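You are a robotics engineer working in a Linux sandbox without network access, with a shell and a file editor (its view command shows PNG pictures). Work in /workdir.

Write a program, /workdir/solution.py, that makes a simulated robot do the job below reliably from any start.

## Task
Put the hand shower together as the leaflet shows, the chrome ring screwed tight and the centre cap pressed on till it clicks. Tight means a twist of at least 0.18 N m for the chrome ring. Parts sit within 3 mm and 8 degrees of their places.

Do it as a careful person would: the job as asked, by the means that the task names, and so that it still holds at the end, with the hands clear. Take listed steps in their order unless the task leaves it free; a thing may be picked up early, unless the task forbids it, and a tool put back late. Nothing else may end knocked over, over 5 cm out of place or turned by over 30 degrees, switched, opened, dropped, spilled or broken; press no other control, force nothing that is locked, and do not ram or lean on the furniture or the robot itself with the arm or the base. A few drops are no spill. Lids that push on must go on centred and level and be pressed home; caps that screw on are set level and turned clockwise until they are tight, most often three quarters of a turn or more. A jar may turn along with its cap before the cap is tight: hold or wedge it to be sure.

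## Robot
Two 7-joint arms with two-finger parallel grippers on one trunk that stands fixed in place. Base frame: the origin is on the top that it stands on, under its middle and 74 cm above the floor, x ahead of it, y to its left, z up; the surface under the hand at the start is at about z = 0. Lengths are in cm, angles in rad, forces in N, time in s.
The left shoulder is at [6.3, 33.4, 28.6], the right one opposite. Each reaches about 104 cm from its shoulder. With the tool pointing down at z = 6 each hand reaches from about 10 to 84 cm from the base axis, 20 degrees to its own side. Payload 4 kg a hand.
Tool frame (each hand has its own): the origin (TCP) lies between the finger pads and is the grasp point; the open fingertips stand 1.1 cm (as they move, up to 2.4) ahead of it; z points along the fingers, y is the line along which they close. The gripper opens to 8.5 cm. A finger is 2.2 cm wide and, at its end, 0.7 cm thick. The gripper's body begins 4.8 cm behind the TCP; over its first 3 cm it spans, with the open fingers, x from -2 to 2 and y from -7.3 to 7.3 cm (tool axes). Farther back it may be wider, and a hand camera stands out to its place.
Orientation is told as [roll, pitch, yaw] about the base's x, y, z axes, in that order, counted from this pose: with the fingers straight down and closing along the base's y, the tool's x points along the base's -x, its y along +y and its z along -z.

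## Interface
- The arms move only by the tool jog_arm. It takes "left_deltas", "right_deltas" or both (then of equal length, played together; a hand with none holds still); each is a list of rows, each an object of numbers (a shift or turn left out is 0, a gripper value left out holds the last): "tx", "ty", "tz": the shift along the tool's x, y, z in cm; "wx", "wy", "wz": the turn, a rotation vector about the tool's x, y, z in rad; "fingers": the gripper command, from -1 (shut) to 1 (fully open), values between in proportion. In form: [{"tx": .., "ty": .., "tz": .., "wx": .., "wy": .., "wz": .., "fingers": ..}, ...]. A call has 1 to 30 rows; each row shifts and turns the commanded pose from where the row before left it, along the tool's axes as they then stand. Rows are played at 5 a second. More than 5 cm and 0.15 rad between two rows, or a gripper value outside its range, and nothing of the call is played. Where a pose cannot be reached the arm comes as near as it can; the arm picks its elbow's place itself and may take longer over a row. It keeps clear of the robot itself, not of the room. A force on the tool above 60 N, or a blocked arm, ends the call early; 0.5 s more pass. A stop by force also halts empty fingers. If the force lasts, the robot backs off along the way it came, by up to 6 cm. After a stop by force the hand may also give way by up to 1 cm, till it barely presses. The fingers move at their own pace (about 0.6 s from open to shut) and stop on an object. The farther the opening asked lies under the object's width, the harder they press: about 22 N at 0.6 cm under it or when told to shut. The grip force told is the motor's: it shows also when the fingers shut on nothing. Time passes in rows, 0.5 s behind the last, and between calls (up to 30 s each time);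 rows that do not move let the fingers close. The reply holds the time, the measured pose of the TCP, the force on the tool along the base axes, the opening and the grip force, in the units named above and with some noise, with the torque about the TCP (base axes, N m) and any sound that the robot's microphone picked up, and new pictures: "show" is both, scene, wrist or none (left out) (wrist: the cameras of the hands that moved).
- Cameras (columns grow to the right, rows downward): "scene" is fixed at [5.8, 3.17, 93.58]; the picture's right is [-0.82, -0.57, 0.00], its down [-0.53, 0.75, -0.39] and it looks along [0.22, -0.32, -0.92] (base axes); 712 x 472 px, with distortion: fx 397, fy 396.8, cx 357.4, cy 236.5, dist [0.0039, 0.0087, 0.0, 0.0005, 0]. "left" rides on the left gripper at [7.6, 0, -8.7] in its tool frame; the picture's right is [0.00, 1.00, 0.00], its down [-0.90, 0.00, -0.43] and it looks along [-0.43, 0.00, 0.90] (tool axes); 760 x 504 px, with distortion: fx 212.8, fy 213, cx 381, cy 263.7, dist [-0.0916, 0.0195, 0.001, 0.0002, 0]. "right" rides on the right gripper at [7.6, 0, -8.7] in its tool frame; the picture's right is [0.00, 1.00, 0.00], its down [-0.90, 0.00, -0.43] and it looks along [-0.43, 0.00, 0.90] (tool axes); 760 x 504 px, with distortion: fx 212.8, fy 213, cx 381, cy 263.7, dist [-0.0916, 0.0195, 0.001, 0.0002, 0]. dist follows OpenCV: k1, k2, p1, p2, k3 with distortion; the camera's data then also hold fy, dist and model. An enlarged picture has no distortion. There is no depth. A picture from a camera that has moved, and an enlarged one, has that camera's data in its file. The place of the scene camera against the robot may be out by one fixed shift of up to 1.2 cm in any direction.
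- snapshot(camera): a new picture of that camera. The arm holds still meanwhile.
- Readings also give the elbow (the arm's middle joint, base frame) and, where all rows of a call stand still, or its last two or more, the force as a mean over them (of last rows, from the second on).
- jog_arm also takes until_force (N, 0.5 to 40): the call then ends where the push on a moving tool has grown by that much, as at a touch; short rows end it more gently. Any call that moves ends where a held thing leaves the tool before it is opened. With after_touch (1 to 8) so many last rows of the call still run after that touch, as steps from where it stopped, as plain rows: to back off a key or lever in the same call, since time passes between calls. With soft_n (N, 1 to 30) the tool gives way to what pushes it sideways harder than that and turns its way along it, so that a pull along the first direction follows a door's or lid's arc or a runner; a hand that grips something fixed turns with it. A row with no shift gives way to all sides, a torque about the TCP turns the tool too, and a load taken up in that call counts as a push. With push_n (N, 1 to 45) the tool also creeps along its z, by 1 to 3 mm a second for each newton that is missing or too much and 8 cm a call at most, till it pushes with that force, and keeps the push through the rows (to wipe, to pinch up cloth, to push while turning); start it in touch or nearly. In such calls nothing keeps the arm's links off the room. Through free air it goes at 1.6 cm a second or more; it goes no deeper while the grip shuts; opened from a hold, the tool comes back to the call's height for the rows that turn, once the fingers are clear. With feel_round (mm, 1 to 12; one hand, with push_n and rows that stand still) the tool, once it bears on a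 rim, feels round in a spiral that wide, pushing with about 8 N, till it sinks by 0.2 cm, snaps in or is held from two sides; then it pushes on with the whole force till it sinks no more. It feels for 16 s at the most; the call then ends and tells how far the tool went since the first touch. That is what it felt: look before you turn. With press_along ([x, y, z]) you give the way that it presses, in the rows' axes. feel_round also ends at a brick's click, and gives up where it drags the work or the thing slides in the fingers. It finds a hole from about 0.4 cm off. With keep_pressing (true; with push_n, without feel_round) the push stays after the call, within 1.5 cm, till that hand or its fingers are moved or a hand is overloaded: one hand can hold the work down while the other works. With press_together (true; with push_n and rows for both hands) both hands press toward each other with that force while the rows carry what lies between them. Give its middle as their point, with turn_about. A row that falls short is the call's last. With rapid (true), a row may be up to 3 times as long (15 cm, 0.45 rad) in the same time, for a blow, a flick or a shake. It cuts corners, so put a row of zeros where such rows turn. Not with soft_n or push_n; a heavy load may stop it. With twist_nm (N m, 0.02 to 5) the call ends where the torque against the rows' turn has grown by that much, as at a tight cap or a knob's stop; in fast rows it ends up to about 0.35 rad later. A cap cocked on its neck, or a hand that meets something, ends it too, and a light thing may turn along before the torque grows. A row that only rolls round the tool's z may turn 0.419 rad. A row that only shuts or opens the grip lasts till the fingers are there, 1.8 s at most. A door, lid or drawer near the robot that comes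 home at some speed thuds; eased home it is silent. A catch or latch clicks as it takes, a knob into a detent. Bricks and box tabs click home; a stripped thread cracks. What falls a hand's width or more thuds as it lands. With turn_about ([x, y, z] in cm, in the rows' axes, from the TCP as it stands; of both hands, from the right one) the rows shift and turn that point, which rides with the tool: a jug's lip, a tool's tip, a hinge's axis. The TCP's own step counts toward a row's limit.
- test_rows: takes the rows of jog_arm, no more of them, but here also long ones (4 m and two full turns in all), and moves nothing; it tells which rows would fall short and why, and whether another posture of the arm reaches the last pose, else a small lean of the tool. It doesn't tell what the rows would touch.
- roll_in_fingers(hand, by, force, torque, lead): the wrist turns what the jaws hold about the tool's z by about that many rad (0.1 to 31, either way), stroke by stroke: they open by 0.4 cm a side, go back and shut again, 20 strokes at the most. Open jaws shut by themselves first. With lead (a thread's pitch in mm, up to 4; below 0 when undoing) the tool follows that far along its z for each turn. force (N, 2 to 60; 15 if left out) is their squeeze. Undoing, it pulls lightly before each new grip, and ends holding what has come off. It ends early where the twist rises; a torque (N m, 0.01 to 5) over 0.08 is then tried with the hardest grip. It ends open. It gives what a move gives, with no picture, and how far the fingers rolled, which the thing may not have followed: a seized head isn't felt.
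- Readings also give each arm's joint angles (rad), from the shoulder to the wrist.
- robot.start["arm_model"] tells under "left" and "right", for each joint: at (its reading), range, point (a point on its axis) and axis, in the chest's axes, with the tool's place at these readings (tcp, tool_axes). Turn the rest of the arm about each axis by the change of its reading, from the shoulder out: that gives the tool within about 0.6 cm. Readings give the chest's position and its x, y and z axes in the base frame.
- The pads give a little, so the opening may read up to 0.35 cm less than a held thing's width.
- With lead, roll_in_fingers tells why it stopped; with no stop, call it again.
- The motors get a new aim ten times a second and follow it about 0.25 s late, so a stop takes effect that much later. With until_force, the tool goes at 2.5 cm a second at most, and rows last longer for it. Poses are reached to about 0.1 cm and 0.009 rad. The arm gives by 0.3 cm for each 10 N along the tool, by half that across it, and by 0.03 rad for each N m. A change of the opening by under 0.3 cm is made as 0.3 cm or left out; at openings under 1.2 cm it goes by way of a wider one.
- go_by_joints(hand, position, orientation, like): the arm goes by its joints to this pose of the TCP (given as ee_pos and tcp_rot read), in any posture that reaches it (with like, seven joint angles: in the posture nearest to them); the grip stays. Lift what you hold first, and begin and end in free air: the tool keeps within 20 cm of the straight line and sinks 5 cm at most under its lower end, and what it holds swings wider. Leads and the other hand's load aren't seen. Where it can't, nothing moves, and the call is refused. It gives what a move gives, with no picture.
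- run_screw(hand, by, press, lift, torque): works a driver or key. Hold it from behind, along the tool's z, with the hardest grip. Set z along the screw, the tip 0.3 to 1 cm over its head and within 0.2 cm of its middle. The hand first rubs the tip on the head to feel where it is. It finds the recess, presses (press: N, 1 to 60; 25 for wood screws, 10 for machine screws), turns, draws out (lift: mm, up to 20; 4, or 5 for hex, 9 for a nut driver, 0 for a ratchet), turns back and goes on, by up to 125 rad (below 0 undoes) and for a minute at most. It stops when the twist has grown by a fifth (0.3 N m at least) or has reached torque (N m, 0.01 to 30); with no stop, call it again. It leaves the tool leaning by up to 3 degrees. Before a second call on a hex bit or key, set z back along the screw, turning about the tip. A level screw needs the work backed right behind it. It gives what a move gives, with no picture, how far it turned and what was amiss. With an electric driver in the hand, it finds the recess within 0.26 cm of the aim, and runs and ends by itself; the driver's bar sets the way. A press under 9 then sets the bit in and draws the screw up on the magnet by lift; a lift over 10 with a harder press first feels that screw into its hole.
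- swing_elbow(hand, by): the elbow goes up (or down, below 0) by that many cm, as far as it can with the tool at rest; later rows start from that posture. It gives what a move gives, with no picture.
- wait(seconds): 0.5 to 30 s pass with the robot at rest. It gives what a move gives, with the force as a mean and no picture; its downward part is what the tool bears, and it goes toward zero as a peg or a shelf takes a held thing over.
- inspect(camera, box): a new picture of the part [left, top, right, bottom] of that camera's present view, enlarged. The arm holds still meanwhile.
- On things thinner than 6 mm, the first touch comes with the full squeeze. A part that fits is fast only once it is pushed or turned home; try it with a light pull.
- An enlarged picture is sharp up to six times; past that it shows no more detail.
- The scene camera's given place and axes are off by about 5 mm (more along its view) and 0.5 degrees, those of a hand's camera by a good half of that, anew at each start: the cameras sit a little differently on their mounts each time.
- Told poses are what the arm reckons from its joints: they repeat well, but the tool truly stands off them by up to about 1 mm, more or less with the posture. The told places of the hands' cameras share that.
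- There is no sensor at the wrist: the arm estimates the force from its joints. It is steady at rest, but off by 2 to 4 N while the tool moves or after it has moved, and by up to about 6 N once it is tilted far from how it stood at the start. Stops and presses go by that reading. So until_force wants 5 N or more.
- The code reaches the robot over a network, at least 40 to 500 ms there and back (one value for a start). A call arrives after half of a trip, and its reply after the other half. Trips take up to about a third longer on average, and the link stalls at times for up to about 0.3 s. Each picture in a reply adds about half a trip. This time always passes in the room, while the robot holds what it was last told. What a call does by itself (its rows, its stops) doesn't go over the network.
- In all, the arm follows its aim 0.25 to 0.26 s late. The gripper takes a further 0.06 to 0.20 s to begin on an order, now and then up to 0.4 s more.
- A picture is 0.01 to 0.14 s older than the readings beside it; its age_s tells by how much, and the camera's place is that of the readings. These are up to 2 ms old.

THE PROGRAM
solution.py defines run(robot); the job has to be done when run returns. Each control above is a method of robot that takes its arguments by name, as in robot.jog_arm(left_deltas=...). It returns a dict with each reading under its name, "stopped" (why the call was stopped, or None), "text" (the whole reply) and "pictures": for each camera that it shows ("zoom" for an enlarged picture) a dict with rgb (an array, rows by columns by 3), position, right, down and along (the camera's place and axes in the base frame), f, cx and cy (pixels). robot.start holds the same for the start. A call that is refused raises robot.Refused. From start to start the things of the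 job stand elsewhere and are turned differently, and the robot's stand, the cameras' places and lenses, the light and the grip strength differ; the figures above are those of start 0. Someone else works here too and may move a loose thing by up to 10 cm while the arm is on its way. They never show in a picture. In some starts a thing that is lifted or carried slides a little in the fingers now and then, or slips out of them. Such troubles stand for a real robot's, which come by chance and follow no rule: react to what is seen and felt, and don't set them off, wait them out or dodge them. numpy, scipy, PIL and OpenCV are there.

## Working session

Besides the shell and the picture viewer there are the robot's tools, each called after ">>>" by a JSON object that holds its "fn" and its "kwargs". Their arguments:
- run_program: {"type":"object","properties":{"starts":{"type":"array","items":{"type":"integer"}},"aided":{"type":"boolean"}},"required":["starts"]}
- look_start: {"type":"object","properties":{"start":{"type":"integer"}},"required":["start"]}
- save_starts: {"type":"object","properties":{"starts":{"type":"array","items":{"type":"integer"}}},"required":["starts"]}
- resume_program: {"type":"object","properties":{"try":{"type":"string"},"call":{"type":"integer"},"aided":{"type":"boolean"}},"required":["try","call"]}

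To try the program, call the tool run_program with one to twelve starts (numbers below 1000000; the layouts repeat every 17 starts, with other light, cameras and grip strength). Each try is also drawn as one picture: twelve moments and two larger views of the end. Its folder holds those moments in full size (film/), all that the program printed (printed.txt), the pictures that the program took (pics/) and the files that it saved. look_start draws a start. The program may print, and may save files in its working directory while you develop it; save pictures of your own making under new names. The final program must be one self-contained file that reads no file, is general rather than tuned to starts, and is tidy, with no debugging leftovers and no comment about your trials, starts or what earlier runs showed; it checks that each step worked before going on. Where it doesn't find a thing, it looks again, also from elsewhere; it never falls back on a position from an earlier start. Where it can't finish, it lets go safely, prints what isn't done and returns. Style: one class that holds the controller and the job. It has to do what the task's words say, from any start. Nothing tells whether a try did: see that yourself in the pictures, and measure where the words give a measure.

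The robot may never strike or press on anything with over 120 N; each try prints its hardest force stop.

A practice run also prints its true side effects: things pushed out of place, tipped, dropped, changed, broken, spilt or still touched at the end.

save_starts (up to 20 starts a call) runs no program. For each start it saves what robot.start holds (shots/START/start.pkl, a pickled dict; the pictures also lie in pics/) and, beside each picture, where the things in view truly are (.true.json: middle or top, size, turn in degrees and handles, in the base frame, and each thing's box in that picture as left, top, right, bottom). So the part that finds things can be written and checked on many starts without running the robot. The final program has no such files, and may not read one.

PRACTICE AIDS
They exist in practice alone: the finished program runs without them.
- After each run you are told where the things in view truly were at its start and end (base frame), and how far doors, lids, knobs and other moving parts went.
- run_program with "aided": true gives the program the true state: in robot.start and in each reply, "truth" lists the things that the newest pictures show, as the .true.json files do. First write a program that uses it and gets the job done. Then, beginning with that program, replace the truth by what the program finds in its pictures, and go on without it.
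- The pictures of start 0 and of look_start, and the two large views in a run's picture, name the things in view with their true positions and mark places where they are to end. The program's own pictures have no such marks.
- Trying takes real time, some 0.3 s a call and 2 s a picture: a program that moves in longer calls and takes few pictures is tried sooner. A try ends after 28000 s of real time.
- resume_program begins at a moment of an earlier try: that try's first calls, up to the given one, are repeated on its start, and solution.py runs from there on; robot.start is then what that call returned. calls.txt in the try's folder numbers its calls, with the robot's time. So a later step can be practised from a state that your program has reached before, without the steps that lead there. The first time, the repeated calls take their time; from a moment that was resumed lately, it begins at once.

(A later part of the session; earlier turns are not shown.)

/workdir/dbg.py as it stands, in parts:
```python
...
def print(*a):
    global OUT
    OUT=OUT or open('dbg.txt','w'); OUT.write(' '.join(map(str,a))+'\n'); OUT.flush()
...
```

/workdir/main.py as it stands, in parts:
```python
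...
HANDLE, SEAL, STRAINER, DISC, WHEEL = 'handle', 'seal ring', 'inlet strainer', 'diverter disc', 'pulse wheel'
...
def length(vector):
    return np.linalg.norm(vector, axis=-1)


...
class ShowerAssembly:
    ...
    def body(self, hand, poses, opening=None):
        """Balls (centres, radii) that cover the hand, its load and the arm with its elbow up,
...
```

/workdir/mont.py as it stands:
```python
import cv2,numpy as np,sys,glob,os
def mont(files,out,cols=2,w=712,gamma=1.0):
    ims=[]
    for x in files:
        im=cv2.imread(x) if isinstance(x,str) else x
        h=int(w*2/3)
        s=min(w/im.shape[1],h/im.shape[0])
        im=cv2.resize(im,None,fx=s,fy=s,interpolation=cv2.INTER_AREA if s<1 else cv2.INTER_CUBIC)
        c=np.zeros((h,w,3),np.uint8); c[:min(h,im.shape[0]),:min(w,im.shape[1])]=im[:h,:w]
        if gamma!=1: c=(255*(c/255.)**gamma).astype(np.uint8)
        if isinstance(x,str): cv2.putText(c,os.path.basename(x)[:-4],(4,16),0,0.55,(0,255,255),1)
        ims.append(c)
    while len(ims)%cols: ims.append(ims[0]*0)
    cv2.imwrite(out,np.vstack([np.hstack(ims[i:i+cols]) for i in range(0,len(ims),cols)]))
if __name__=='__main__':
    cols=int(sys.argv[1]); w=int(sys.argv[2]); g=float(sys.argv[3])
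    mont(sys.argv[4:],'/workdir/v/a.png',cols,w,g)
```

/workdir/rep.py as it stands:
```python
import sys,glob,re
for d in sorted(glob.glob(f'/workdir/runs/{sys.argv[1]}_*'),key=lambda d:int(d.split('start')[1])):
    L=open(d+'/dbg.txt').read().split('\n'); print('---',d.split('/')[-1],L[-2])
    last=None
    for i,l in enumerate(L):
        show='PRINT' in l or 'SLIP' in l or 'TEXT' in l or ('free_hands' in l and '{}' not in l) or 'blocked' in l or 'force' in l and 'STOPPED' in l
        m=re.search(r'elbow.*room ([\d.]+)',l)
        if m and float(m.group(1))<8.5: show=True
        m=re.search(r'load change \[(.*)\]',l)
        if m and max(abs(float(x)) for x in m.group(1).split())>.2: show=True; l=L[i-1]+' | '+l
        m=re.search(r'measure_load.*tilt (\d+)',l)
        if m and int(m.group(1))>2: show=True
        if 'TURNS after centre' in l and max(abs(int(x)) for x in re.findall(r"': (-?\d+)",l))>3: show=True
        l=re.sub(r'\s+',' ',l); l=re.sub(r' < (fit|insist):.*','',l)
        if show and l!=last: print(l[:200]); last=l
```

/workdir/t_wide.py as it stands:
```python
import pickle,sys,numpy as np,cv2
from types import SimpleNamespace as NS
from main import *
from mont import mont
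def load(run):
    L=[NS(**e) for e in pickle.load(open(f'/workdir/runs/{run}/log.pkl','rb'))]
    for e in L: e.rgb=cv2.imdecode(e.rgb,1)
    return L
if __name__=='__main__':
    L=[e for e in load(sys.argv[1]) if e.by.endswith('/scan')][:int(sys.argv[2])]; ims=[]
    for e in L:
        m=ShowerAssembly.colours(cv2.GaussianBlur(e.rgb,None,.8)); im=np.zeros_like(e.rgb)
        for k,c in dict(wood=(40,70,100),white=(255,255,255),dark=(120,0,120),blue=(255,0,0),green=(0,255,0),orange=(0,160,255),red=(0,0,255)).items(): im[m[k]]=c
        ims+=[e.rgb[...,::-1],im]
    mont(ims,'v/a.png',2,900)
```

>>> {"fn": "run_program", "kwargs": {"starts": [34,35,36,37,38,39,40,41,42,43,44,45], "aided": true}}

```text
start 34: the program ran to its end; ended at 726 s after 406 calls; force stops 0; side effects: none; picture: runs/034_start34/film.png
truly, at the start (base frame, cm): shower handle middle [20.5, -18.8, 3.4], turned 132.0 degrees; seal ring middle [36.0, 6.0, 1.3], turned -90.0 degrees; inlet strainer middle [44.1, -16.5, 0.8], turned -159.0 degrees; diverter disc middle [21.2, 8.5, 0.5], turned -74.0 degrees; pulse wheel middle [27.8, 5.0, 0.5], turned -76.0 degrees; spray chamber middle [37.0, -26.3, 0.7], turned -40.0 degrees; nozzle plate middle [36.3, -1.9, 1.4], turned -87.0 degrees; chrome ring middle [35.7, -36.3, 1.8], turned -53.0 degrees; centre cap middle [30.9, -53.4, 0.6], turned 124.0 degrees; leaflet middle [58.9, -31.5, 13.3], turned -88.0 degrees
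truly, at the end (base frame, cm): shower handle middle [24.9, -12.4, 3.4], turned 149.0 degrees; seal ring middle [31.8, -16.6, 2.2], turned -89.0 degrees; inlet strainer middle [32.9, -17.3, 3.1], turned -156.0 degrees; diverter disc middle [31.7, -16.6, 3.5], turned 148.0 degrees; pulse wheel middle [31.8, -16.6, 4.5], turned -67.0 degrees; spray chamber middle [31.7, -16.6, 4.7], turned -28.0 degrees; nozzle plate middle [31.8, -16.6, 5.5], turned -27.0 degrees; chrome ring middle [31.8, -16.6, 4.2], turned -61.0 degrees; centre cap middle [31.8, -16.6, 6.5], turned 121.0 degrees; leaflet middle [58.9, -31.5, 13.3], turned -88.0 degrees

start 35: the program ran to its end; ended at 535 s after 372 calls; force stops 0; side effects: none; picture: runs/034_start35/film.png
truly, at the start (base frame, cm): shower handle middle [44.1, -10.8, 3.4], turned -165.0 degrees; seal ring middle [46.0, 16.0, 1.3], turned -90.0 degrees; inlet strainer middle [55.3, 9.0, 0.8], turned -61.0 degrees; diverter disc middle [26.3, 23.2, 0.5], turned -17.0 degrees; pulse wheel middle [37.8, -1.3, 0.5], turned 162.0 degrees; spray chamber middle [27.7, -25.8, 0.7], turned 46.0 degrees; nozzle plate middle [45.5, 8.4, 1.4], turned -90.0 degrees; chrome ring middle [44.0, -34.0, 1.8], turned -101.0 degrees; centre cap middle [22.1, -7.9, 0.6], turned -167.0 degrees; leaflet middle [67.7, -13.7, 13.3], turned -90.0 degrees
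truly, at the end (base frame, cm): shower handle middle [44.4, -11.0, 3.4], turned -168.0 degrees; seal ring middle [52.3, -9.3, 2.2], turned -95.0 degrees; inlet strainer middle [53.6, -9.0, 3.1], turned 157.0 degrees; diverter disc middle [52.3, -9.3, 3.5], turned -169.0 degrees; pulse wheel middle [52.3, -9.3, 4.5], turned 145.0 degrees; spray chamber middle [52.3, -9.3, 4.7], turned 10.0 degrees; nozzle plate middle [52.3, -9.3, 5.5], turned -166.0 degrees; chrome ring middle [52.3, -9.3, 4.2], turned -79.0 degrees; centre cap middle [52.3, -9.3, 6.5], turned -165.0 degrees; leaflet middle [67.7, -13.7, 13.3], turned -90.0 degrees

start 36: the program ran to its end; ended at 496 s after 373 calls; force stops 0; side effects: none; picture: runs/034_start36/film.png
truly, at the start (base frame, cm): shower handle middle [56.1, 15.1, 3.4], turned 100.0 degrees; seal ring middle [76.0, -6.0, 1.3], turned 180.0 degrees; inlet strainer middle [76.1, -13.4, 0.8], turned -19.0 degrees; diverter disc middle [71.5, 15.2, 0.5], turned -107.0 degrees; pulse wheel middle [58.6, -8.4, 0.5], turned 63.0 degrees; spray chamber middle [39.3, 2.5, 0.7], turned 44.0 degrees; nozzle plate middle [68.0, -6.0, 1.4], turned 180.0 degrees; chrome ring middle [19.8, -1.1, 1.8], turned 28.0 degrees; centre cap middle [36.3, 13.5, 0.6], turned -78.0 degrees; leaflet middle [50.1, -27.0, 13.3], turned -170.0 degrees
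truly, at the end (base frame, cm): shower handle middle [56.1, 14.6, 3.4], turned 100.0 degrees; seal ring middle [57.5, 6.7, 2.2], turned 172.0 degrees; diverter disc middle [57.5, 6.7, 3.5], turned 100.0 degrees; pulse wheel middle [57.4, 6.7, 4.5], turned 49.0 degrees; spray chamber middle [57.5, 6.7, 4.7], turned 98.0 degrees; nozzle plate middle [57.5, 6.7, 5.5], turned 99.0 degrees; chrome ring middle [57.4, 6.7, 4.2], turned 13.0 degrees; centre cap middle [57.4, 6.7, 6.5], turned -83.0 degrees; leaflet middle [50.1, -27.0, 13.3], turned -170.0 degrees

start 37: the program ran to its end; ended at 807 s after 443 calls; force stops 0; side effects: none; picture: runs/034_start37/film.png
truly, at the start (base frame, cm): shower handle middle [18.8, -14.8, 3.4], turned 86.0 degrees; seal ring middle [21.2, 15.6, 1.3], turned -45.0 degrees; inlet strainer middle [37.0, 7.3, 0.8], turned -176.0 degrees; diverter disc middle [9.5, 20.7, 0.5], turned -116.0 degrees; pulse wheel middle [34.2, 26.4, 0.5], turned -62.0 degrees; spray chamber middle [46.4, -17.3, 0.7], turned 147.0 degrees; nozzle plate middle [26.9, 9.9, 1.4], turned -45.0 degrees; chrome ring middle [60.0, -28.6, 1.8], turned 90.0 degrees; centre cap middle [39.9, -20.0, 0.6], turned 173.0 degrees; leaflet middle [59.4, 10.5, 13.3], turned -46.0 degrees
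truly, at the end (base frame, cm): shower handle middle [26.1, -6.9, 3.4], turned 140.0 degrees; seal ring middle [32.2, -12.0, 2.2], turned -87.0 degrees; inlet strainer middle [33.2, -12.9, 3.1], turned -165.0 degrees; diverter disc middle [32.2, -12.1, 3.5], turned 139.0 degrees; pulse wheel middle [32.2, -12.1, 4.5], turned -80.0 degrees; spray chamber middle [32.2, -12.1, 4.7], turned 149.0 degrees; nozzle plate middle [32.2, -12.1, 5.5], turned -31.0 degrees; chrome ring middle [32.2, -12.1, 4.2], turned 74.0 degrees; centre cap middle [32.2, -12.1, 6.5], turned 179.0 degrees; leaflet middle [59.4, 10.5, 13.3], turned -46.0 degrees
Mishap: the handle slipped out of the fingers.
Mishap: the nozzle plate is no longer where it was seen.

start 38: the program ran to its end; ended at 114 s after 101 calls; force stops 0; side effects: none; picture: runs/034_start38/film.png
truly, at the start (base frame, cm): shower handle middle [19.7, -12.6, 3.4], turned 85.0 degrees; seal ring middle [36.0, 6.0, 1.3], turned -90.0 degrees; inlet strainer middle [25.9, -22.3, 0.8], turned 88.0 degrees; diverter disc middle [23.6, 17.0, 0.5], turned -7.0 degrees; pulse wheel middle [35.4, 14.4, 0.5], turned 147.0 degrees; spray chamber middle [17.8, -52.5, 0.7], turned 71.0 degrees; nozzle plate middle [36.0, -2.0, 1.4], turned -90.0 degrees; chrome ring middle [31.5, -54.7, 1.8], turned -126.0 degrees; centre cap middle [29.1, -36.8, 0.6], turned 161.0 degrees; leaflet middle [56.1, -25.6, 13.3], turned -97.0 degrees
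truly, at the end (base frame, cm): shower handle middle [19.7, -12.6, 3.4], turned 85.0 degrees; seal ring middle [36.0, 6.0, 1.3], turned -90.0 degrees; inlet strainer middle [25.9, -22.3, 0.8], turned 88.0 degrees; diverter disc middle [23.6, 17.0, 0.5], turned -7.0 degrees; pulse wheel middle [35.4, 14.4, 0.5], turned 147.0 degrees; spray chamber middle [17.8, -52.5, 0.7], turned 71.0 degrees; nozzle plate middle [36.0, -2.0, 1.4], turned -90.0 degrees; chrome ring middle [31.5, -54.7, 1.8], turned -126.0 degrees; centre cap middle [29.1, -36.8, 0.6], turned 161.0 degrees; leaflet middle [56.1, -25.6, 13.3], turned -97.0 degrees
Mishap: the left hand did not get where it was sent (it fell short).
Mishap: the left hand did not get where it was sent (it fell short).
Mishap: the left hand did not get where it was sent (it fell short).
Mishap: the left hand did not get where it was sent (it fell short).
Mishap: the left hand did not get where it was sent (it fell short).
Mishap: the left hand did not get where it was sent (it fell short).
Mishap: the left hand did not get where it was sent (it fell short).
Mishap: the left hand did not get where it was sent (it fell short).
Giving up: too many mishaps in one step. Not done: seal ring, inlet strainer, diverter disc, pulse wheel, spra

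start 39: the program ran to its end; ended at 609 s after 420 calls; force stops 0; side effects: none; picture: runs/034_start39/film.png
truly, at the start (base frame, cm): shower handle middle [45.1, -11.6, 3.4], turned -6.0 degrees; seal ring middle [14.0, 6.0, 1.3], turned 0.0 degrees; inlet strainer middle [49.5, 10.1, 0.8], turned 117.0 degrees; diverter disc middle [28.4, -2.7, 0.5], turned 125.0 degrees; pulse wheel middle [40.5, 12.1, 0.5], turned 152.0 degrees; spray chamber middle [58.6, -1.7, 0.7], turned -94.0 degrees; nozzle plate middle [22.3, 6.6, 1.4], turned 2.0 degrees; chrome ring middle [60.8, 12.4, 1.8], turned -104.0 degrees; centre cap middle [61.8, -13.4, 0.6], turned 56.0 degrees; leaflet middle [45.9, 28.9, 13.3], turned 4.0 degrees
truly, at the end (base frame, cm): shower handle middle [44.8, -11.5, 3.4], turned -5.0 degrees; seal ring middle [36.7, -10.9, 2.2], turned -2.0 degrees; diverter disc middle [36.8, -10.9, 3.5], turned -5.0 degrees; pulse wheel middle [36.7, -10.9, 4.5], turned 130.0 degrees; spray chamber middle [36.8, -10.9, 4.7], turned -5.0 degrees; nozzle plate middle [36.8, -10.8, 5.5], turned -4.0 degrees; chrome ring middle [36.8, -10.9, 4.2], turned -120.0 degrees; centre cap middle [36.8, -10.9, 6.5], turned 66.0 degrees; leaflet middle [45.9, 28.9, 13.3], turned 4.0 degrees
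Mishap: the nozzle plate is no longer where it was seen.

start 40: the program ran to its end; ended at 565 s after 400 calls; force stops 0; side effects: none; picture: runs/034_start40/film.png
truly, at the start (base frame, cm): shower handle middle [57.6, -1.2, 3.4], turned -168.0 degrees; seal ring middle [19.4, 10.3, 1.3], turned -2.0 degrees; inlet strainer middle [54.2, -19.3, 0.8], turned 145.0 degrees; diverter disc middle [27.8, -7.9, 0.5], turned 174.0 degrees; pulse wheel middle [43.0, -3.2, 0.5], turned 83.0 degrees; spray chamber middle [68.0, 11.4, 0.7], turned -106.0 degrees; nozzle plate middle [27.0, 11.0, 1.4], turned 0.0 degrees; chrome ring middle [83.4, 2.1, 1.8], turned -40.0 degrees; centre cap middle [38.9, -0.2, 0.6], turned 13.0 degrees; leaflet middle [54.8, 28.6, 13.3], turned -3.0 degrees
truly, at the end (base frame, cm): shower handle middle [58.1, -0.8, 3.4], turned -171.0 degrees; seal ring middle [66.0, 0.5, 2.2], turned 8.0 degrees; inlet strainer middle [67.4, 0.6, 3.1], turned 122.0 degrees; diverter disc middle [66.1, 0.5, 3.5], turned -173.0 degrees; pulse wheel middle [66.1, 0.4, 4.5], turned 103.0 degrees; spray chamber middle [66.1, 0.4, 4.7], turned -175.0 degrees; nozzle plate middle [66.1, 0.5, 5.5], turned 11.0 degrees; chrome ring middle [66.0, 0.5, 4.2], turned 37.0 degrees; centre cap middle [66.0, 0.5, 6.5], turned 3.0 degrees; leaflet middle [54.8, 28.6, 13.3], turned -3.0 degrees

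start 41: the program ran to its end; ended at 685 s after 422 calls; force stops 0; side effects: none; picture: runs/034_start41/film.png
truly, at the start (base frame, cm): shower handle middle [67.2, 2.1, 3.4], turned 31.0 degrees; seal ring middle [29.5, 10.4, 1.3], turned 1.0 degrees; inlet strainer middle [18.8, 15.0, 0.8], turned 133.0 degrees; diverter disc middle [50.3, -4.6, 0.5], turned 96.0 degrees; pulse wheel middle [50.5, 5.2, 0.5], turned -111.0 degrees; spray chamber middle [89.3, 3.1, 0.7], turned -155.0 degrees; nozzle plate middle [37.0, 12.2, 1.4], turned 0.0 degrees; chrome ring middle [47.9, 14.7, 1.8], turned 18.0 degrees; centre cap middle [84.3, -13.6, 0.6], turned 126.0 degrees; leaflet middle [59.9, 30.5, 13.3], turned 1.0 degrees
truly, at the end (base frame, cm): shower handle middle [40.4, -11.4, 3.4], turned -63.0 degrees; seal ring middle [36.8, -4.2, 2.2], turned -3.0 degrees; inlet strainer middle [36.1, -3.0, 3.1], turned 164.0 degrees; diverter disc middle [36.8, -4.2, 3.5], turned -64.0 degrees; pulse wheel middle [36.7, -4.2, 4.5], turned -117.0 degrees; spray chamber middle [36.8, -4.2, 4.7], turned 114.0 degrees; nozzle plate middle [36.8, -4.2, 5.5], turned -66.0 degrees; chrome ring middle [36.8, -4.2, 4.2], turned 7.0 degrees; centre cap middle [36.8, -4.2, 6.5], turned 93.0 degrees; leaflet middle [59.9, 30.5, 13.3], turned 1.0 degrees

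start 42: the program ran to its end; ended at 176 s after 135 calls; force stops 0; side effects: none; picture: runs/034_start42/film.png
truly, at the start (base frame, cm): shower handle middle [16.5, -17.7, 3.4], turned -126.0 degrees; seal ring middle [17.7, 19.1, 1.3], turned -45.0 degrees; inlet strainer middle [28.7, -17.0, 0.8], turned 32.0 degrees; diverter disc middle [27.8, 27.8, 0.5], turned 41.0 degrees; pulse wheel middle [38.4, -0.2, 0.5], turned 129.0 degrees; spray chamber middle [46.4, -21.8, 0.7], turned -72.0 degrees; nozzle plate middle [22.7, 12.8, 1.4], turned -46.0 degrees; chrome ring middle [39.2, -12.1, 1.8], turned 127.0 degrees; centre cap middle [28.7, -31.1, 0.6], turned 149.0 degrees; leaflet middle [56.1, 8.1, 13.3], turned -45.0 degrees
truly, at the end (base frame, cm): shower handle middle [16.5, -17.7, 3.4], turned -126.0 degrees; seal ring middle [17.7, 19.1, 1.3], turned -45.0 degrees; inlet strainer middle [28.7, -17.0, 0.8], turned 32.0 degrees; diverter disc middle [27.8, 27.8, 0.5], turned 41.0 degrees; pulse wheel middle [38.4, -0.2, 0.5], turned 129.0 degrees; spray chamber middle [46.4, -21.8, 0.7], turned -72.0 degrees; nozzle plate middle [22.7, 12.8, 1.4], turned -46.0 degrees; chrome ring middle [39.2, -12.1, 1.8], turned 127.0 degrees; centre cap middle [28.7, -31.1, 0.6], turned 149.0 degrees; leaflet middle [56.1, 8.1, 13.3], turned -45.0 degrees
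Mishap: no free way for the left hand.
Mishap: no free way for the left hand.
Mishap: no free way for the left hand.
Mishap: no free way for the left hand.
Mishap: no free way for the left hand.
Mishap: no free way for the left hand.
Mishap: no free way for the left hand.
Mishap: no free way for the left hand.
Giving up: too many mishaps in one step. Not done: seal ring, inlet strainer, diverter disc, pulse wheel, spra

start 43: the program ran to its end; ended at 630 s after 367 calls; force stops 0; side effects: none; picture: runs/034_start43/film.png
truly, at the start (base frame, cm): shower handle middle [24.7, -8.4, 3.4], turned -34.0 degrees; seal ring middle [14.1, 22.6, 1.3], turned -45.0 degrees; inlet strainer middle [36.1, -16.9, 0.8], turned 101.0 degrees; diverter disc middle [30.9, 11.7, 0.5], turned 79.0 degrees; pulse wheel middle [11.9, 13.3, 0.5], turned 86.0 degrees; spray chamber middle [44.5, -4.1, 0.7], turned -74.0 degrees; nozzle plate middle [20.1, 17.2, 1.4], turned -36.0 degrees; chrome ring middle [35.5, 1.0, 1.8], turned -46.0 degrees; centre cap middle [43.6, -21.8, 0.6], turned 145.0 degrees; leaflet middle [49.7, 20.1, 13.3], turned -50.0 degrees
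truly, at the end (base frame, cm): shower handle middle [25.4, -8.4, 3.4], turned -29.0 degrees; seal ring middle [18.4, -4.5, 2.2], turned 41.0 degrees; inlet strainer middle [17.2, -3.8, 3.1], turned 117.0 degrees; diverter disc middle [18.4, -4.5, 3.5], turned -26.0 degrees; spray chamber middle [18.4, -4.5, 4.7], turned -36.0 degrees; nozzle plate middle [18.4, -4.5, 5.5], turned -34.0 degrees; chrome ring middle [18.4, -4.5, 4.2], turned -51.0 degrees; centre cap middle [18.4, -4.5, 6.5], turned 133.0 degrees; leaflet middle [49.7, 20.1, 13.3], turned -50.0 degrees

start 44: the program ran to its end; ended at 484 s after 358 calls; force stops 0; side effects: none; picture: runs/034_start44/film.png
truly, at the start (base frame, cm): shower handle middle [27.8, -27.2, 3.4], turned 158.0 degrees; seal ring middle [17.7, 19.0, 1.3], turned -47.0 degrees; inlet strainer middle [8.4, 3.0, 0.8], turned 144.0 degrees; diverter disc middle [19.6, 2.7, 0.5], turned 115.0 degrees; pulse wheel middle [44.1, -2.0, 0.5], turned -90.0 degrees; spray chamber middle [31.8, -6.7, 0.7], turned 10.0 degrees; nozzle plate middle [23.3, 13.4, 1.4], turned -45.0 degrees; chrome ring middle [55.8, -16.7, 1.8], turned 27.0 degrees; centre cap middle [50.7, -31.1, 0.6], turned 29.0 degrees; leaflet middle [56.0, 15.5, 13.3], turned -47.0 degrees
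truly, at the end (base frame, cm): shower handle middle [27.2, -26.8, 3.4], turned 153.0 degrees; seal ring middle [34.4, -30.4, 2.2], turned 131.0 degrees; diverter disc middle [34.4, -30.4, 3.5], turned 153.0 degrees; pulse wheel middle [34.4, -30.4, 4.5], turned -110.0 degrees; spray chamber middle [34.4, -30.4, 4.7], turned -24.0 degrees; nozzle plate middle [34.4, -30.4, 5.6], turned -17.0 degrees; chrome ring middle [34.4, -30.4, 4.6], turned 64.0 degrees; centre cap middle [50.7, -31.1, 0.6], turned 29.0 degrees
Mishap: no free way for the left hand.
Mishap: no free way for the left hand.
Mishap: no free way for the left hand.
Mishap: no free way for the left hand.
Mishap: no free way for the left hand.
Mishap: no free way for the left hand.
Mishap: no free way for the left hand.
Mishap: no free way for the left hand.
Giving up: too many mishaps in one step. Not done: chrome ring, centre cap.

start 45: the program ran to its end; ended at 860 s after 534 calls; force stops 0; side effects: none; picture: runs/034_start45/film.png
truly, at the start (base frame, cm): shower handle middle [31.2, -25.2, 3.4], turned 6.0 degrees; seal ring middle [36.7, 10.5, 1.3], turned -92.0 degrees; inlet strainer middle [18.4, -5.3, 0.8], turned 170.0 degrees; diverter disc middle [19.7, 13.9, 0.5], turned 23.0 degrees; pulse wheel middle [12.1, -7.0, 0.5], turned -104.0 degrees; spray chamber middle [14.9, -15.2, 0.7], turned -154.0 degrees; nozzle plate middle [36.0, 3.0, 1.4], turned -90.0 degrees; chrome ring middle [30.3, -49.7, 1.8], turned -150.0 degrees; centre cap middle [23.5, -32.9, 0.6], turned -22.0 degrees; leaflet middle [56.1, -15.8, 13.3], turned -88.0 degrees
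truly, at the end (base frame, cm): 
Mishap: the diverter disc slipped out of the fingers.
Mishap: the nozzle plate slipped out of the fingers.
Mishap: the left hand did not get where it was sent (it fell short).
Mishap: not found: nozzle plate.
Mishap: not found: nozzle plate.
Mishap: not found: nozzle plate.
Mishap: not found: nozzle plate.
Mishap: not found: nozzle plate.
Mishap: not found: nozzle plate.
Giving up: too many mishaps in one step. Not done: nozzle plate, chrome ring, centre cap.
```

```bash
cd /workdir && python3 rep.py 034 | cut -c1-190; f(){ sed 's/  */ /g' | cut -c1-${1:-200}; }; for s in 38 42 44; do echo == $s; grep -B5 -m1 PRINT runs/034_start$s/dbg.txt | f 160; done
```

```text
--- 034_start34 [406 t726] end; pictures 92
[404 t724] TURNS after centre cap handle 149.0 {'disc': -1, 'chamber': 3, 'plate': 4} z 6.5 tilt 0
--- 034_start35 [372 t535] end; pictures 84
--- 034_start36 [373 t496] end; pictures 83
[97 t114] measure_load seal ring [0.54] [57.12 6.54 7.5 0.17] moved 0.62 err [ 0.12 -0.06 -0.4 0. ] tilt 4
[97 t114] measure_load seal ring [0.54] [57.12 6.54 7.5 0.17] moved 0.62 err [ 0.12 -0.06 -0.4 0. ] tilt 4 | [97 t114] load change [-0.51 0.09 -0.08 0. 0. ]
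--- 034_start37 [443 t806] end; pictures 92
[100 t160] SLIP handle [ 19.05 -15.5 5.39 -1.68 0. ] since grip 1.3 s
PRINT Mishap: the handle slipped out of the fingers. check_load:909 < follow:194 < glide:202 < move:216 < lift:247 < pick_up:903 < arrange_handle:1065
PRINT Mishap: the nozzle plate is no longer where it was seen. sight:865 < take:876 < pick_up:896 < bring:1079
[441 t804] TURNS after centre cap handle 140.0 {'disc': -1, 'chamber': 9, 'plate': 9} z 6.5 tilt 0
--- 034_start38 [101 t114] end; pictures 58
[23 t21] TEXT [ 22.64 -22.64 29.33 -3.67 0. ] [ 1.01 0.44 -0.26 1.35 0.11 1.37 2.15] ['left hand out of reach, approached as far as the arm can: row 4 (row 4: the arm would meet the other ar
PRINT Mishap: the left hand did not get where it was sent (it fell short). glide:213 < cross:371 < travel:362 < overlook:656 < scan:640 < find:669 < survey:723
[36 t34] TEXT [ 23.21 -20.45 29.33 -3.14 0. ] [ 0.99 0.58 -0.18 1.11 0.1 1.46 2. ] ['left hand out of reach, approached as far as the arm can: row 4 (row 4: the arm would meet the other arm;
PRINT Mishap: the left hand did not get where it was sent (it fell short). glide:213 < cross:371 < travel:362 < overlook:656 < scan:640 < find:669
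[47 t47] TEXT [ 22.51 -18.28 29.33 -2.62 0. ] [ 1.06 0.45 -0.07 1.2 0.03 1.49 1.49] ['left hand out of reach, approached as far as the arm can: row 6 (row 6: the arm would meet the other arm
PRINT Mishap: the left hand did not get where it was sent (it fell short). glide:213 < cross:371 < travel:362 < overlook:656 < scan:640 < find:669
[56 t58] TEXT [ 21.04 -16.71 33. -2.09 0. ] [ 1.03 0.69 -0.04 0.79 0.03 1.66 1.56] ['left hand out of reach, approached as far as the arm can: row 9 (row 9: the arm would meet the other arm;
PRINT Mishap: the left hand did not get where it was sent (it fell short). glide:213 < cross:371 < travel:362 < overlook:656 < scan:640 < find:669
[63 t68] TEXT [ 23.22 -20.41 29.33 -3.14 0. ] [ 0.99 0.58 -0.16 0.99 0.09 1.58 2.02] ['left hand out of reach, approached as far as the arm can: row 6 (row 6: the arm would meet the other ar
PRINT Mishap: the left hand did not get where it was sent (it fell short). glide:213 < cross:371 < travel:362 < overlook:656 < scan:640 < find:669
[71 t77] TEXT [ 23.23 -20.4 29.33 -3.14 0. ] [ 0.99 0.69 -0.14 0.91 0.1 1.55 2.04] ['left hand out of reach, approached as far as the arm can: row 5 (row 5: the arm would meet the other arm;
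PRINT Mishap: the left hand did not get where it was sent (it fell short). glide:213 < cross:371 < travel:362 < overlook:656 < scan:640 < find:669
[88 t97] TEXT [ 23.19 -20.47 29.33 -3.14 0. ] [ 1. 0.39 -0.24 1.3 0.09 1.46 1.9 ] ['left hand out of reach, approached as far as the arm can: row 5 (row 5: the arm would meet the other arm; 
PRINT Mishap: the left hand did not get where it was sent (it fell short). glide:213 < cross:371 < travel:362 < overlook:656 < scan:640 < find:669
[98 t110] TEXT [ 21.01 -16.74 29.33 -2.09 0. ] [ 1.13 0.41 -0.15 1.39 0.06 1.35 0.94] ['left hand out of reach, approached as far as the arm can: row 11 (row 11: the arm would meet the other
PRINT Mishap: the left hand did not get where it was sent (it fell short). glide:213 < cross:371 < travel:362 < overlook:656 < scan:640 < find:669
PRINT Giving up: too many mishaps in one step. Not done: seal ring, inlet strainer, diverter disc, pulse wheel, spray chamber, nozzle plate, chrome ring, centre cap. insist:1123 < run:1128
--- 034_start39 [420 t609] end; pictures 79
PRINT Mishap: the nozzle plate is no longer where it was seen. sight:865 < take:876 < pick_up:896 < bring:1079
--- 034_start40 [400 t565] end; pictures 85
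[246 t311] measure_load nozzle plate [0.93] [65.38 -0.22 7.91 0.22] moved 0.18 err [-0.02 -0.02 -0.09 -0.17] tilt 1 | [246 t311] load change [-0.21 0.02 0.04 0. 0. ]
[398 t563] TURNS after centre cap handle -171.0 {'disc': -2, 'chamber': -4, 'plate': 2} z 6.5 tilt 0
--- 034_start41 [422 t685] end; pictures 89
--- 034_start42 [135 t176] end; pictures 61
PRINT Mishap: no free way for the left hand. travel:363 < take:872 < pick_up:896 < arrange_handle:1065
PRINT Giving up: too many mishaps in one step. Not done: seal ring, inlet strainer, diverter disc, pulse wheel, spray chamber, nozzle plate, chrome ring, centre cap. insist:1123 < run:1131
--- 034_start43 [367 t630] end; pictures 74
[365 t627] TURNS after centre cap handle -29.0 {'disc': 3, 'chamber': -7, 'plate': -5} z 6.5 tilt 0
--- 034_start44 [358 t484] end; pictures 101
PRINT Mishap: no free way for the left hand. travel:363 < take:872 < screw_ring:1026
PRINT Giving up: too many mishaps in one step. Not done: chrome ring, centre cap. insist:1123 < run:1133
--- 034_start45 [534 t860] end; pictures 204
[150 t247] measure_load inlet strainer [0.72] [ 31.51 -18.58 8.89 -1.05] moved 0.05 err [ 0.11 0.02 -0.01 0. ] tilt 1 | [150 t247] load change [-0.21 -0. 0.02 0. 0. ]
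[176 t292] SLIP diverter disc [26.36 -0.76 7.9 0.83 0. ] since grip 3.5 s
PRINT Mishap: the diverter disc slipped out of the fingers. check_load:909 < follow:194 < glide:202 < cross:371 < travel:362 < approach_head:954 < put_on:975 < bring:1080
[176 t292] free_hands {'diverter disc': ([29.8, 4.1, 0.7], 176, -170.0)}
[208 t347] measure_load diverter disc [0.92, 0.96] [ 32.31 -20.05 8.24 -4.22] moved 0.09 err [ 0.11 -0.05 -0.06 0.31] tilt 180
[282 t465] SLIP nozzle plate [ 25.86 -15.72 14.48 -0.55 0. ] since grip 4.2 s
PRINT Mishap: the nozzle plate slipped out of the fingers. check_load:909 < follow:194 < glide:202 < cross:371 < travel:362 < approach_head:954 < put_on:975 < bring:1080
[282 t465] free_hands {'diverter disc': ([32.4, -19.7, 3.5], 180, -62.0), 'nozzle plate': ([20.8, -22.6, 0.8], 170, -7.0)}
[306 t503] TEXT [ 23.81 -19.33 29.33 1.05 0. ] [ 1.04 0.57 -0.23 1.14 0.14 1.46 -2.39] ['left hand out of reach, approached as far as the arm can: row 2 (row 2: the arm would meet the other 
PRINT Mishap: the left hand did not get where it was sent (it fell short). glide:213 < cross:371 < travel:362 < overlook:656 < find:669
[307 t505] free_hands {'diverter disc': ([32.4, -19.7, 3.5], 180, -62.0), 'nozzle plate': ([20.8, -22.6, 0.8], 170, -7.0)}
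PRINT Mishap: not found: nozzle plate. find:671
[353 t577] free_hands {'diverter disc': ([32.4, -19.7, 3.5], 180, -62.0), 'nozzle plate': ([20.8, -22.6, 0.8], 170, -7.0)}
PRINT Mishap: not found: nozzle plate. find:671
[386 t621] free_hands {'diverter disc': ([32.4, -19.7, 3.5], 180, -62.0), 'nozzle plate': ([20.8, -22.6, 0.8], 170, -7.0)}
PRINT Mishap: not found: nozzle plate. find:671
[419 t668] free_hands {'diverter disc': ([32.4, -19.7, 3.5], 180, -62.0), 'nozzle plate': ([20.8, -22.6, 0.8], 170, -7.0)}
PRINT Mishap: not found: nozzle plate. find:671
[455 t721] free_hands {'diverter disc': ([32.4, -19.7, 3.5], 180, -62.0), 'nozzle plate': ([20.8, -22.6, 0.8], 170, -7.0)}
PRINT Mishap: not found: nozzle plate. find:671
[492 t780] free_hands {'diverter disc': ([32.4, -19.7, 3.5], 180, -62.0), 'nozzle plate': ([20.8, -22.6, 0.8], 170, -7.0)}
PRINT Mishap: not found: nozzle plate. find:671
PRINT Giving up: too many mishaps in one step. Not done: nozzle plate, chrome ring, centre cap. insist:1123 < run:1133
[532 t857] free_hands {'diverter disc': ([32.4, -19.7, 3.5], 180, -62.0), 'nozzle plate': ([20.8, -22.6, 0.8], 170, -7.0)}
== 38
[10 t3] scan pulse wheel [0.83] [35.51 14.65 0.9 0.19] moved 0.05 err [ 0.11 0.25 -0. -1. ] tilt 0
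[11 t3] scan inlet strainer [0.94] [ 25.78 -22.03 1.65 0. ] moved 0.14 err [-0.12 0.27 -0.05 0. ] tilt 0
[13 t13] overlook (20, 0) left [24.3 0.03 29.33 -3.14 0. ]
[16 t13] scan handle [0.94] [ 18.9 -20.51 3. 0. ] moved 0.12 err [-0.1 0.11 0. 95. ] tilt 0
[23 t21] TEXT [ 22.64 -22.64 29.33 -3.67 0. ] [ 1.01 0.44 -0.26 1.35 0.11 1.37 2.15] ['left hand out of reach, approached as far as the arm can: row 4 (row 4: t
PRINT Mishap: the left hand did not get where it was sent (it fell short). glide:213 < cross:371 < travel:362 < overlook:656 < scan:640 < find:669 < survey:723 
== 42
[80 t100] overlook [ 21.35 -11.5 3. 0.93] right [ 32.34 -17.83 26.87 2.62 0.3 ]
[82 t100] scan handle [0.85] [ 21.42 -11.21 3. 0. ] moved 0.27 err [ 0.19 -0.02 0. -54. ] tilt 0
[83 t102] overlook [ 21.42 -11.21 3. 0. ] right [ 32.41 -17.55 26.87 2.62 0.3 ]
[84 t102] found handle [ 21.42 -11.21 3. 0.94] err [ 0.19 -0.02 0. 0. ] tilt 0
[84 t102] take left handle [ 7.5 0. -0.16 0. 0. ]
PRINT Mishap: no free way for the left hand. travel:363 < take:872 < pick_up:896 < arrange_handle:1065 < insist:1120
== 44
[274 t373] scan handle [0.88] [ 34.45 -30.5 6.55 0. ] moved 0.09 err [ 0.07 -0.05 3.55 27. ] tilt 0
[275 t374] overlook [ 34.45 -30.5 6.55 0. ] right [ 40.82 -41.48 26.93 2.09 0.3 ]
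[276 t374] found handle [ 34.45 -30.5 3. 5.85] err [ 0.07 -0.05 0. 2. ] tilt 0
[276 t374] take left handle [-16. 0. -0.16 3.14 0. ]
[276 t374] parking right [ 21.52 -67.68 22. -1.15 0. ]
PRINT Mishap: no free way for the left hand. travel:363 < take:872 < screw_ring:1026 < fit:1095 < insist:1120
```

```bash
cd /workdir && grep 'TEXT\|parking\|straighten' runs/034_start38/dbg.txt | sed 's/  */ /g' | cut -c1-420 | head -12; cat > t_mis.py <<'E'
import pickle,sys,numpy as np
from main import *
np.set_printoptions(precision=2,suppress=True,linewidth=200)
def mis(run,k=1):
    A=ShowerAssembly.__new__(ShowerAssembly); A.__dict__.update(pickle.load(open(f'/workdir/runs/{run}/mishap{k}.pkl','rb')))
    A.robot=SimpleNamespace(start=pickle.load(open(f'/workdir/shots/{int(run.split("start")[1])%17}/start.pkl','rb')))
    return A
E
python3 - <<'E'
from t_mis import *
for run,k in (('034_start38',1),('034_start38',4),('034_start38',8),('034_start45',3)):
    A=mis(run,k); p=A.stuck['left'][-1]
    a=A.body('left',p[None]); b=A.body('right',A.aim['right'][None])
    d=length(a[0][0][:,None]-b[0][0])-a[1][:,None]-b[1]; i,j=np.unravel_index(d.argmin(),d.shape)
    print(run,p,'right',A.aim['right'],A.state['right_elbow'],np.array(A.state['right_joint angles']),'gap %.1f'%d.min(),i-len(a[1]),j-len(b[1]),a[0][0][i],b[0][0][j])
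E
python3 - <<'E'
from t_wide import *
P=[e for e in load('034_start45') if e.by.startswith('sight') and e.calls[0][1].name==DISC]
Q=[e for e in load('034_start45') if e.n>282]
mont([e.rgb[...,::-1] for e in P+Q[:2]],'v/a.png',2,760)
E
```

```text
[23 t21] TEXT [ 22.64 -22.64 29.33 -3.67 0. ] [ 1.01 0.44 -0.26 1.35 0.11 1.37 2.15] ['left hand out of reach, approached as far as the arm can: row 4 (row 4: the arm would meet the other arm; short by 3.7 cm and 0.087 rad)']
[36 t34] TEXT [ 23.21 -20.45 29.33 -3.14 0. ] [ 0.99 0.58 -0.18 1.11 0.1 1.46 2. ] ['left hand out of reach, approached as far as the arm can: row 4 (row 4: the arm would meet the other arm; short by 0.6 cm and 0.0 rad)']
[47 t47] TEXT [ 22.51 -18.28 29.33 -2.62 0. ] [ 1.06 0.45 -0.07 1.2 0.03 1.49 1.49] ['left hand out of reach, approached as far as the arm can: row 6 (row 6: the arm would meet the other arm; short by 2.4 cm and 0.0 rad)']
[56 t58] TEXT [ 21.04 -16.71 33. -2.09 0. ] [ 1.03 0.69 -0.04 0.79 0.03 1.66 1.56] ['left hand out of reach, approached as far as the arm can: row 9 (row 9: the arm would meet the other arm; short by 2.9 cm and 0.105 rad)']
[63 t68] TEXT [ 23.22 -20.41 29.33 -3.14 0. ] [ 0.99 0.58 -0.16 0.99 0.09 1.58 2.02] ['left hand out of reach, approached as far as the arm can: row 6 (row 6: the arm would meet the other arm; short by 1.0 cm and 0.0 rad)']
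[71 t77] TEXT [ 23.23 -20.4 29.33 -3.14 0. ] [ 0.99 0.69 -0.14 0.91 0.1 1.55 2.04] ['left hand out of reach, approached as far as the arm can: row 5 (row 5: the arm would meet the other arm; short by 2.9 cm and 0.0 rad)']
[88 t97] TEXT [ 23.19 -20.47 29.33 -3.14 0. ] [ 1. 0.39 -0.24 1.3 0.09 1.46 1.9 ] ['left hand out of reach, approached as far as the arm can: row 5 (row 5: the arm would meet the other arm; short by 0.4 cm and 0.0 rad)']
[98 t110] TEXT [ 21.01 -16.74 29.33 -2.09 0. ] [ 1.13 0.41 -0.15 1.39 0.06 1.35 0.94] ['left hand out of reach, approached as far as the arm can: row 11 (row 11: the arm would meet the other arm; short by 1.7 cm and 0.052 rad)']
034_start38 [ 24.57 -11.27  29.3   -3.41   0.  ] right [ 42.46 -43.3   28.84  -3.14   0.  ] [20.99, -21.2, 66.11] [ 0.73  0.46  1.46  1.73 -0.46  1.38 -2.32] gap 15.1 -8 -3 [ 24.57 -11.27  60.2 ] [ 12.29 -34.77  61.62]
034_start38 [ 34.94 -17.17  32.97  -2.62   0.  ] right [ 42.46 -43.3   28.84  -3.14   0.  ] [20.99, -21.2, 66.11] [ 0.73  0.45  1.46  1.73 -0.46  1.38 -2.32] gap 12.6 -8 -6 [ 34.94 -17.17  63.87] [ 28.16 -39.26  64.81]
034_start38 [ 21.31 -11.68  29.38  -2.22   0.  ] right [ 42.46 -43.3   28.84  -3.14   0.  ] [20.99, -21.2, 66.11] [ 0.73  0.45  1.46  1.73 -0.46  1.38 -2.32] gap 9.9 -13 -1 [ 16.44 -18.03  39.38] [  9.14 -33.88  45.1 ]
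034_start45 [ 27.79 -15.2   29.25   1.14   0.  ] right [ 38.97 -37.67  26.92  -2.62   0.3 ] [18.79, -24.69, 67.79] [ 0.62  0.36  0.86  1.71 -0.07  1.42 -2.36] gap 7.9 -8 -5 [ 27.79 -15.2   60.15] [ 25.27 -33.05  65.8 ]
```

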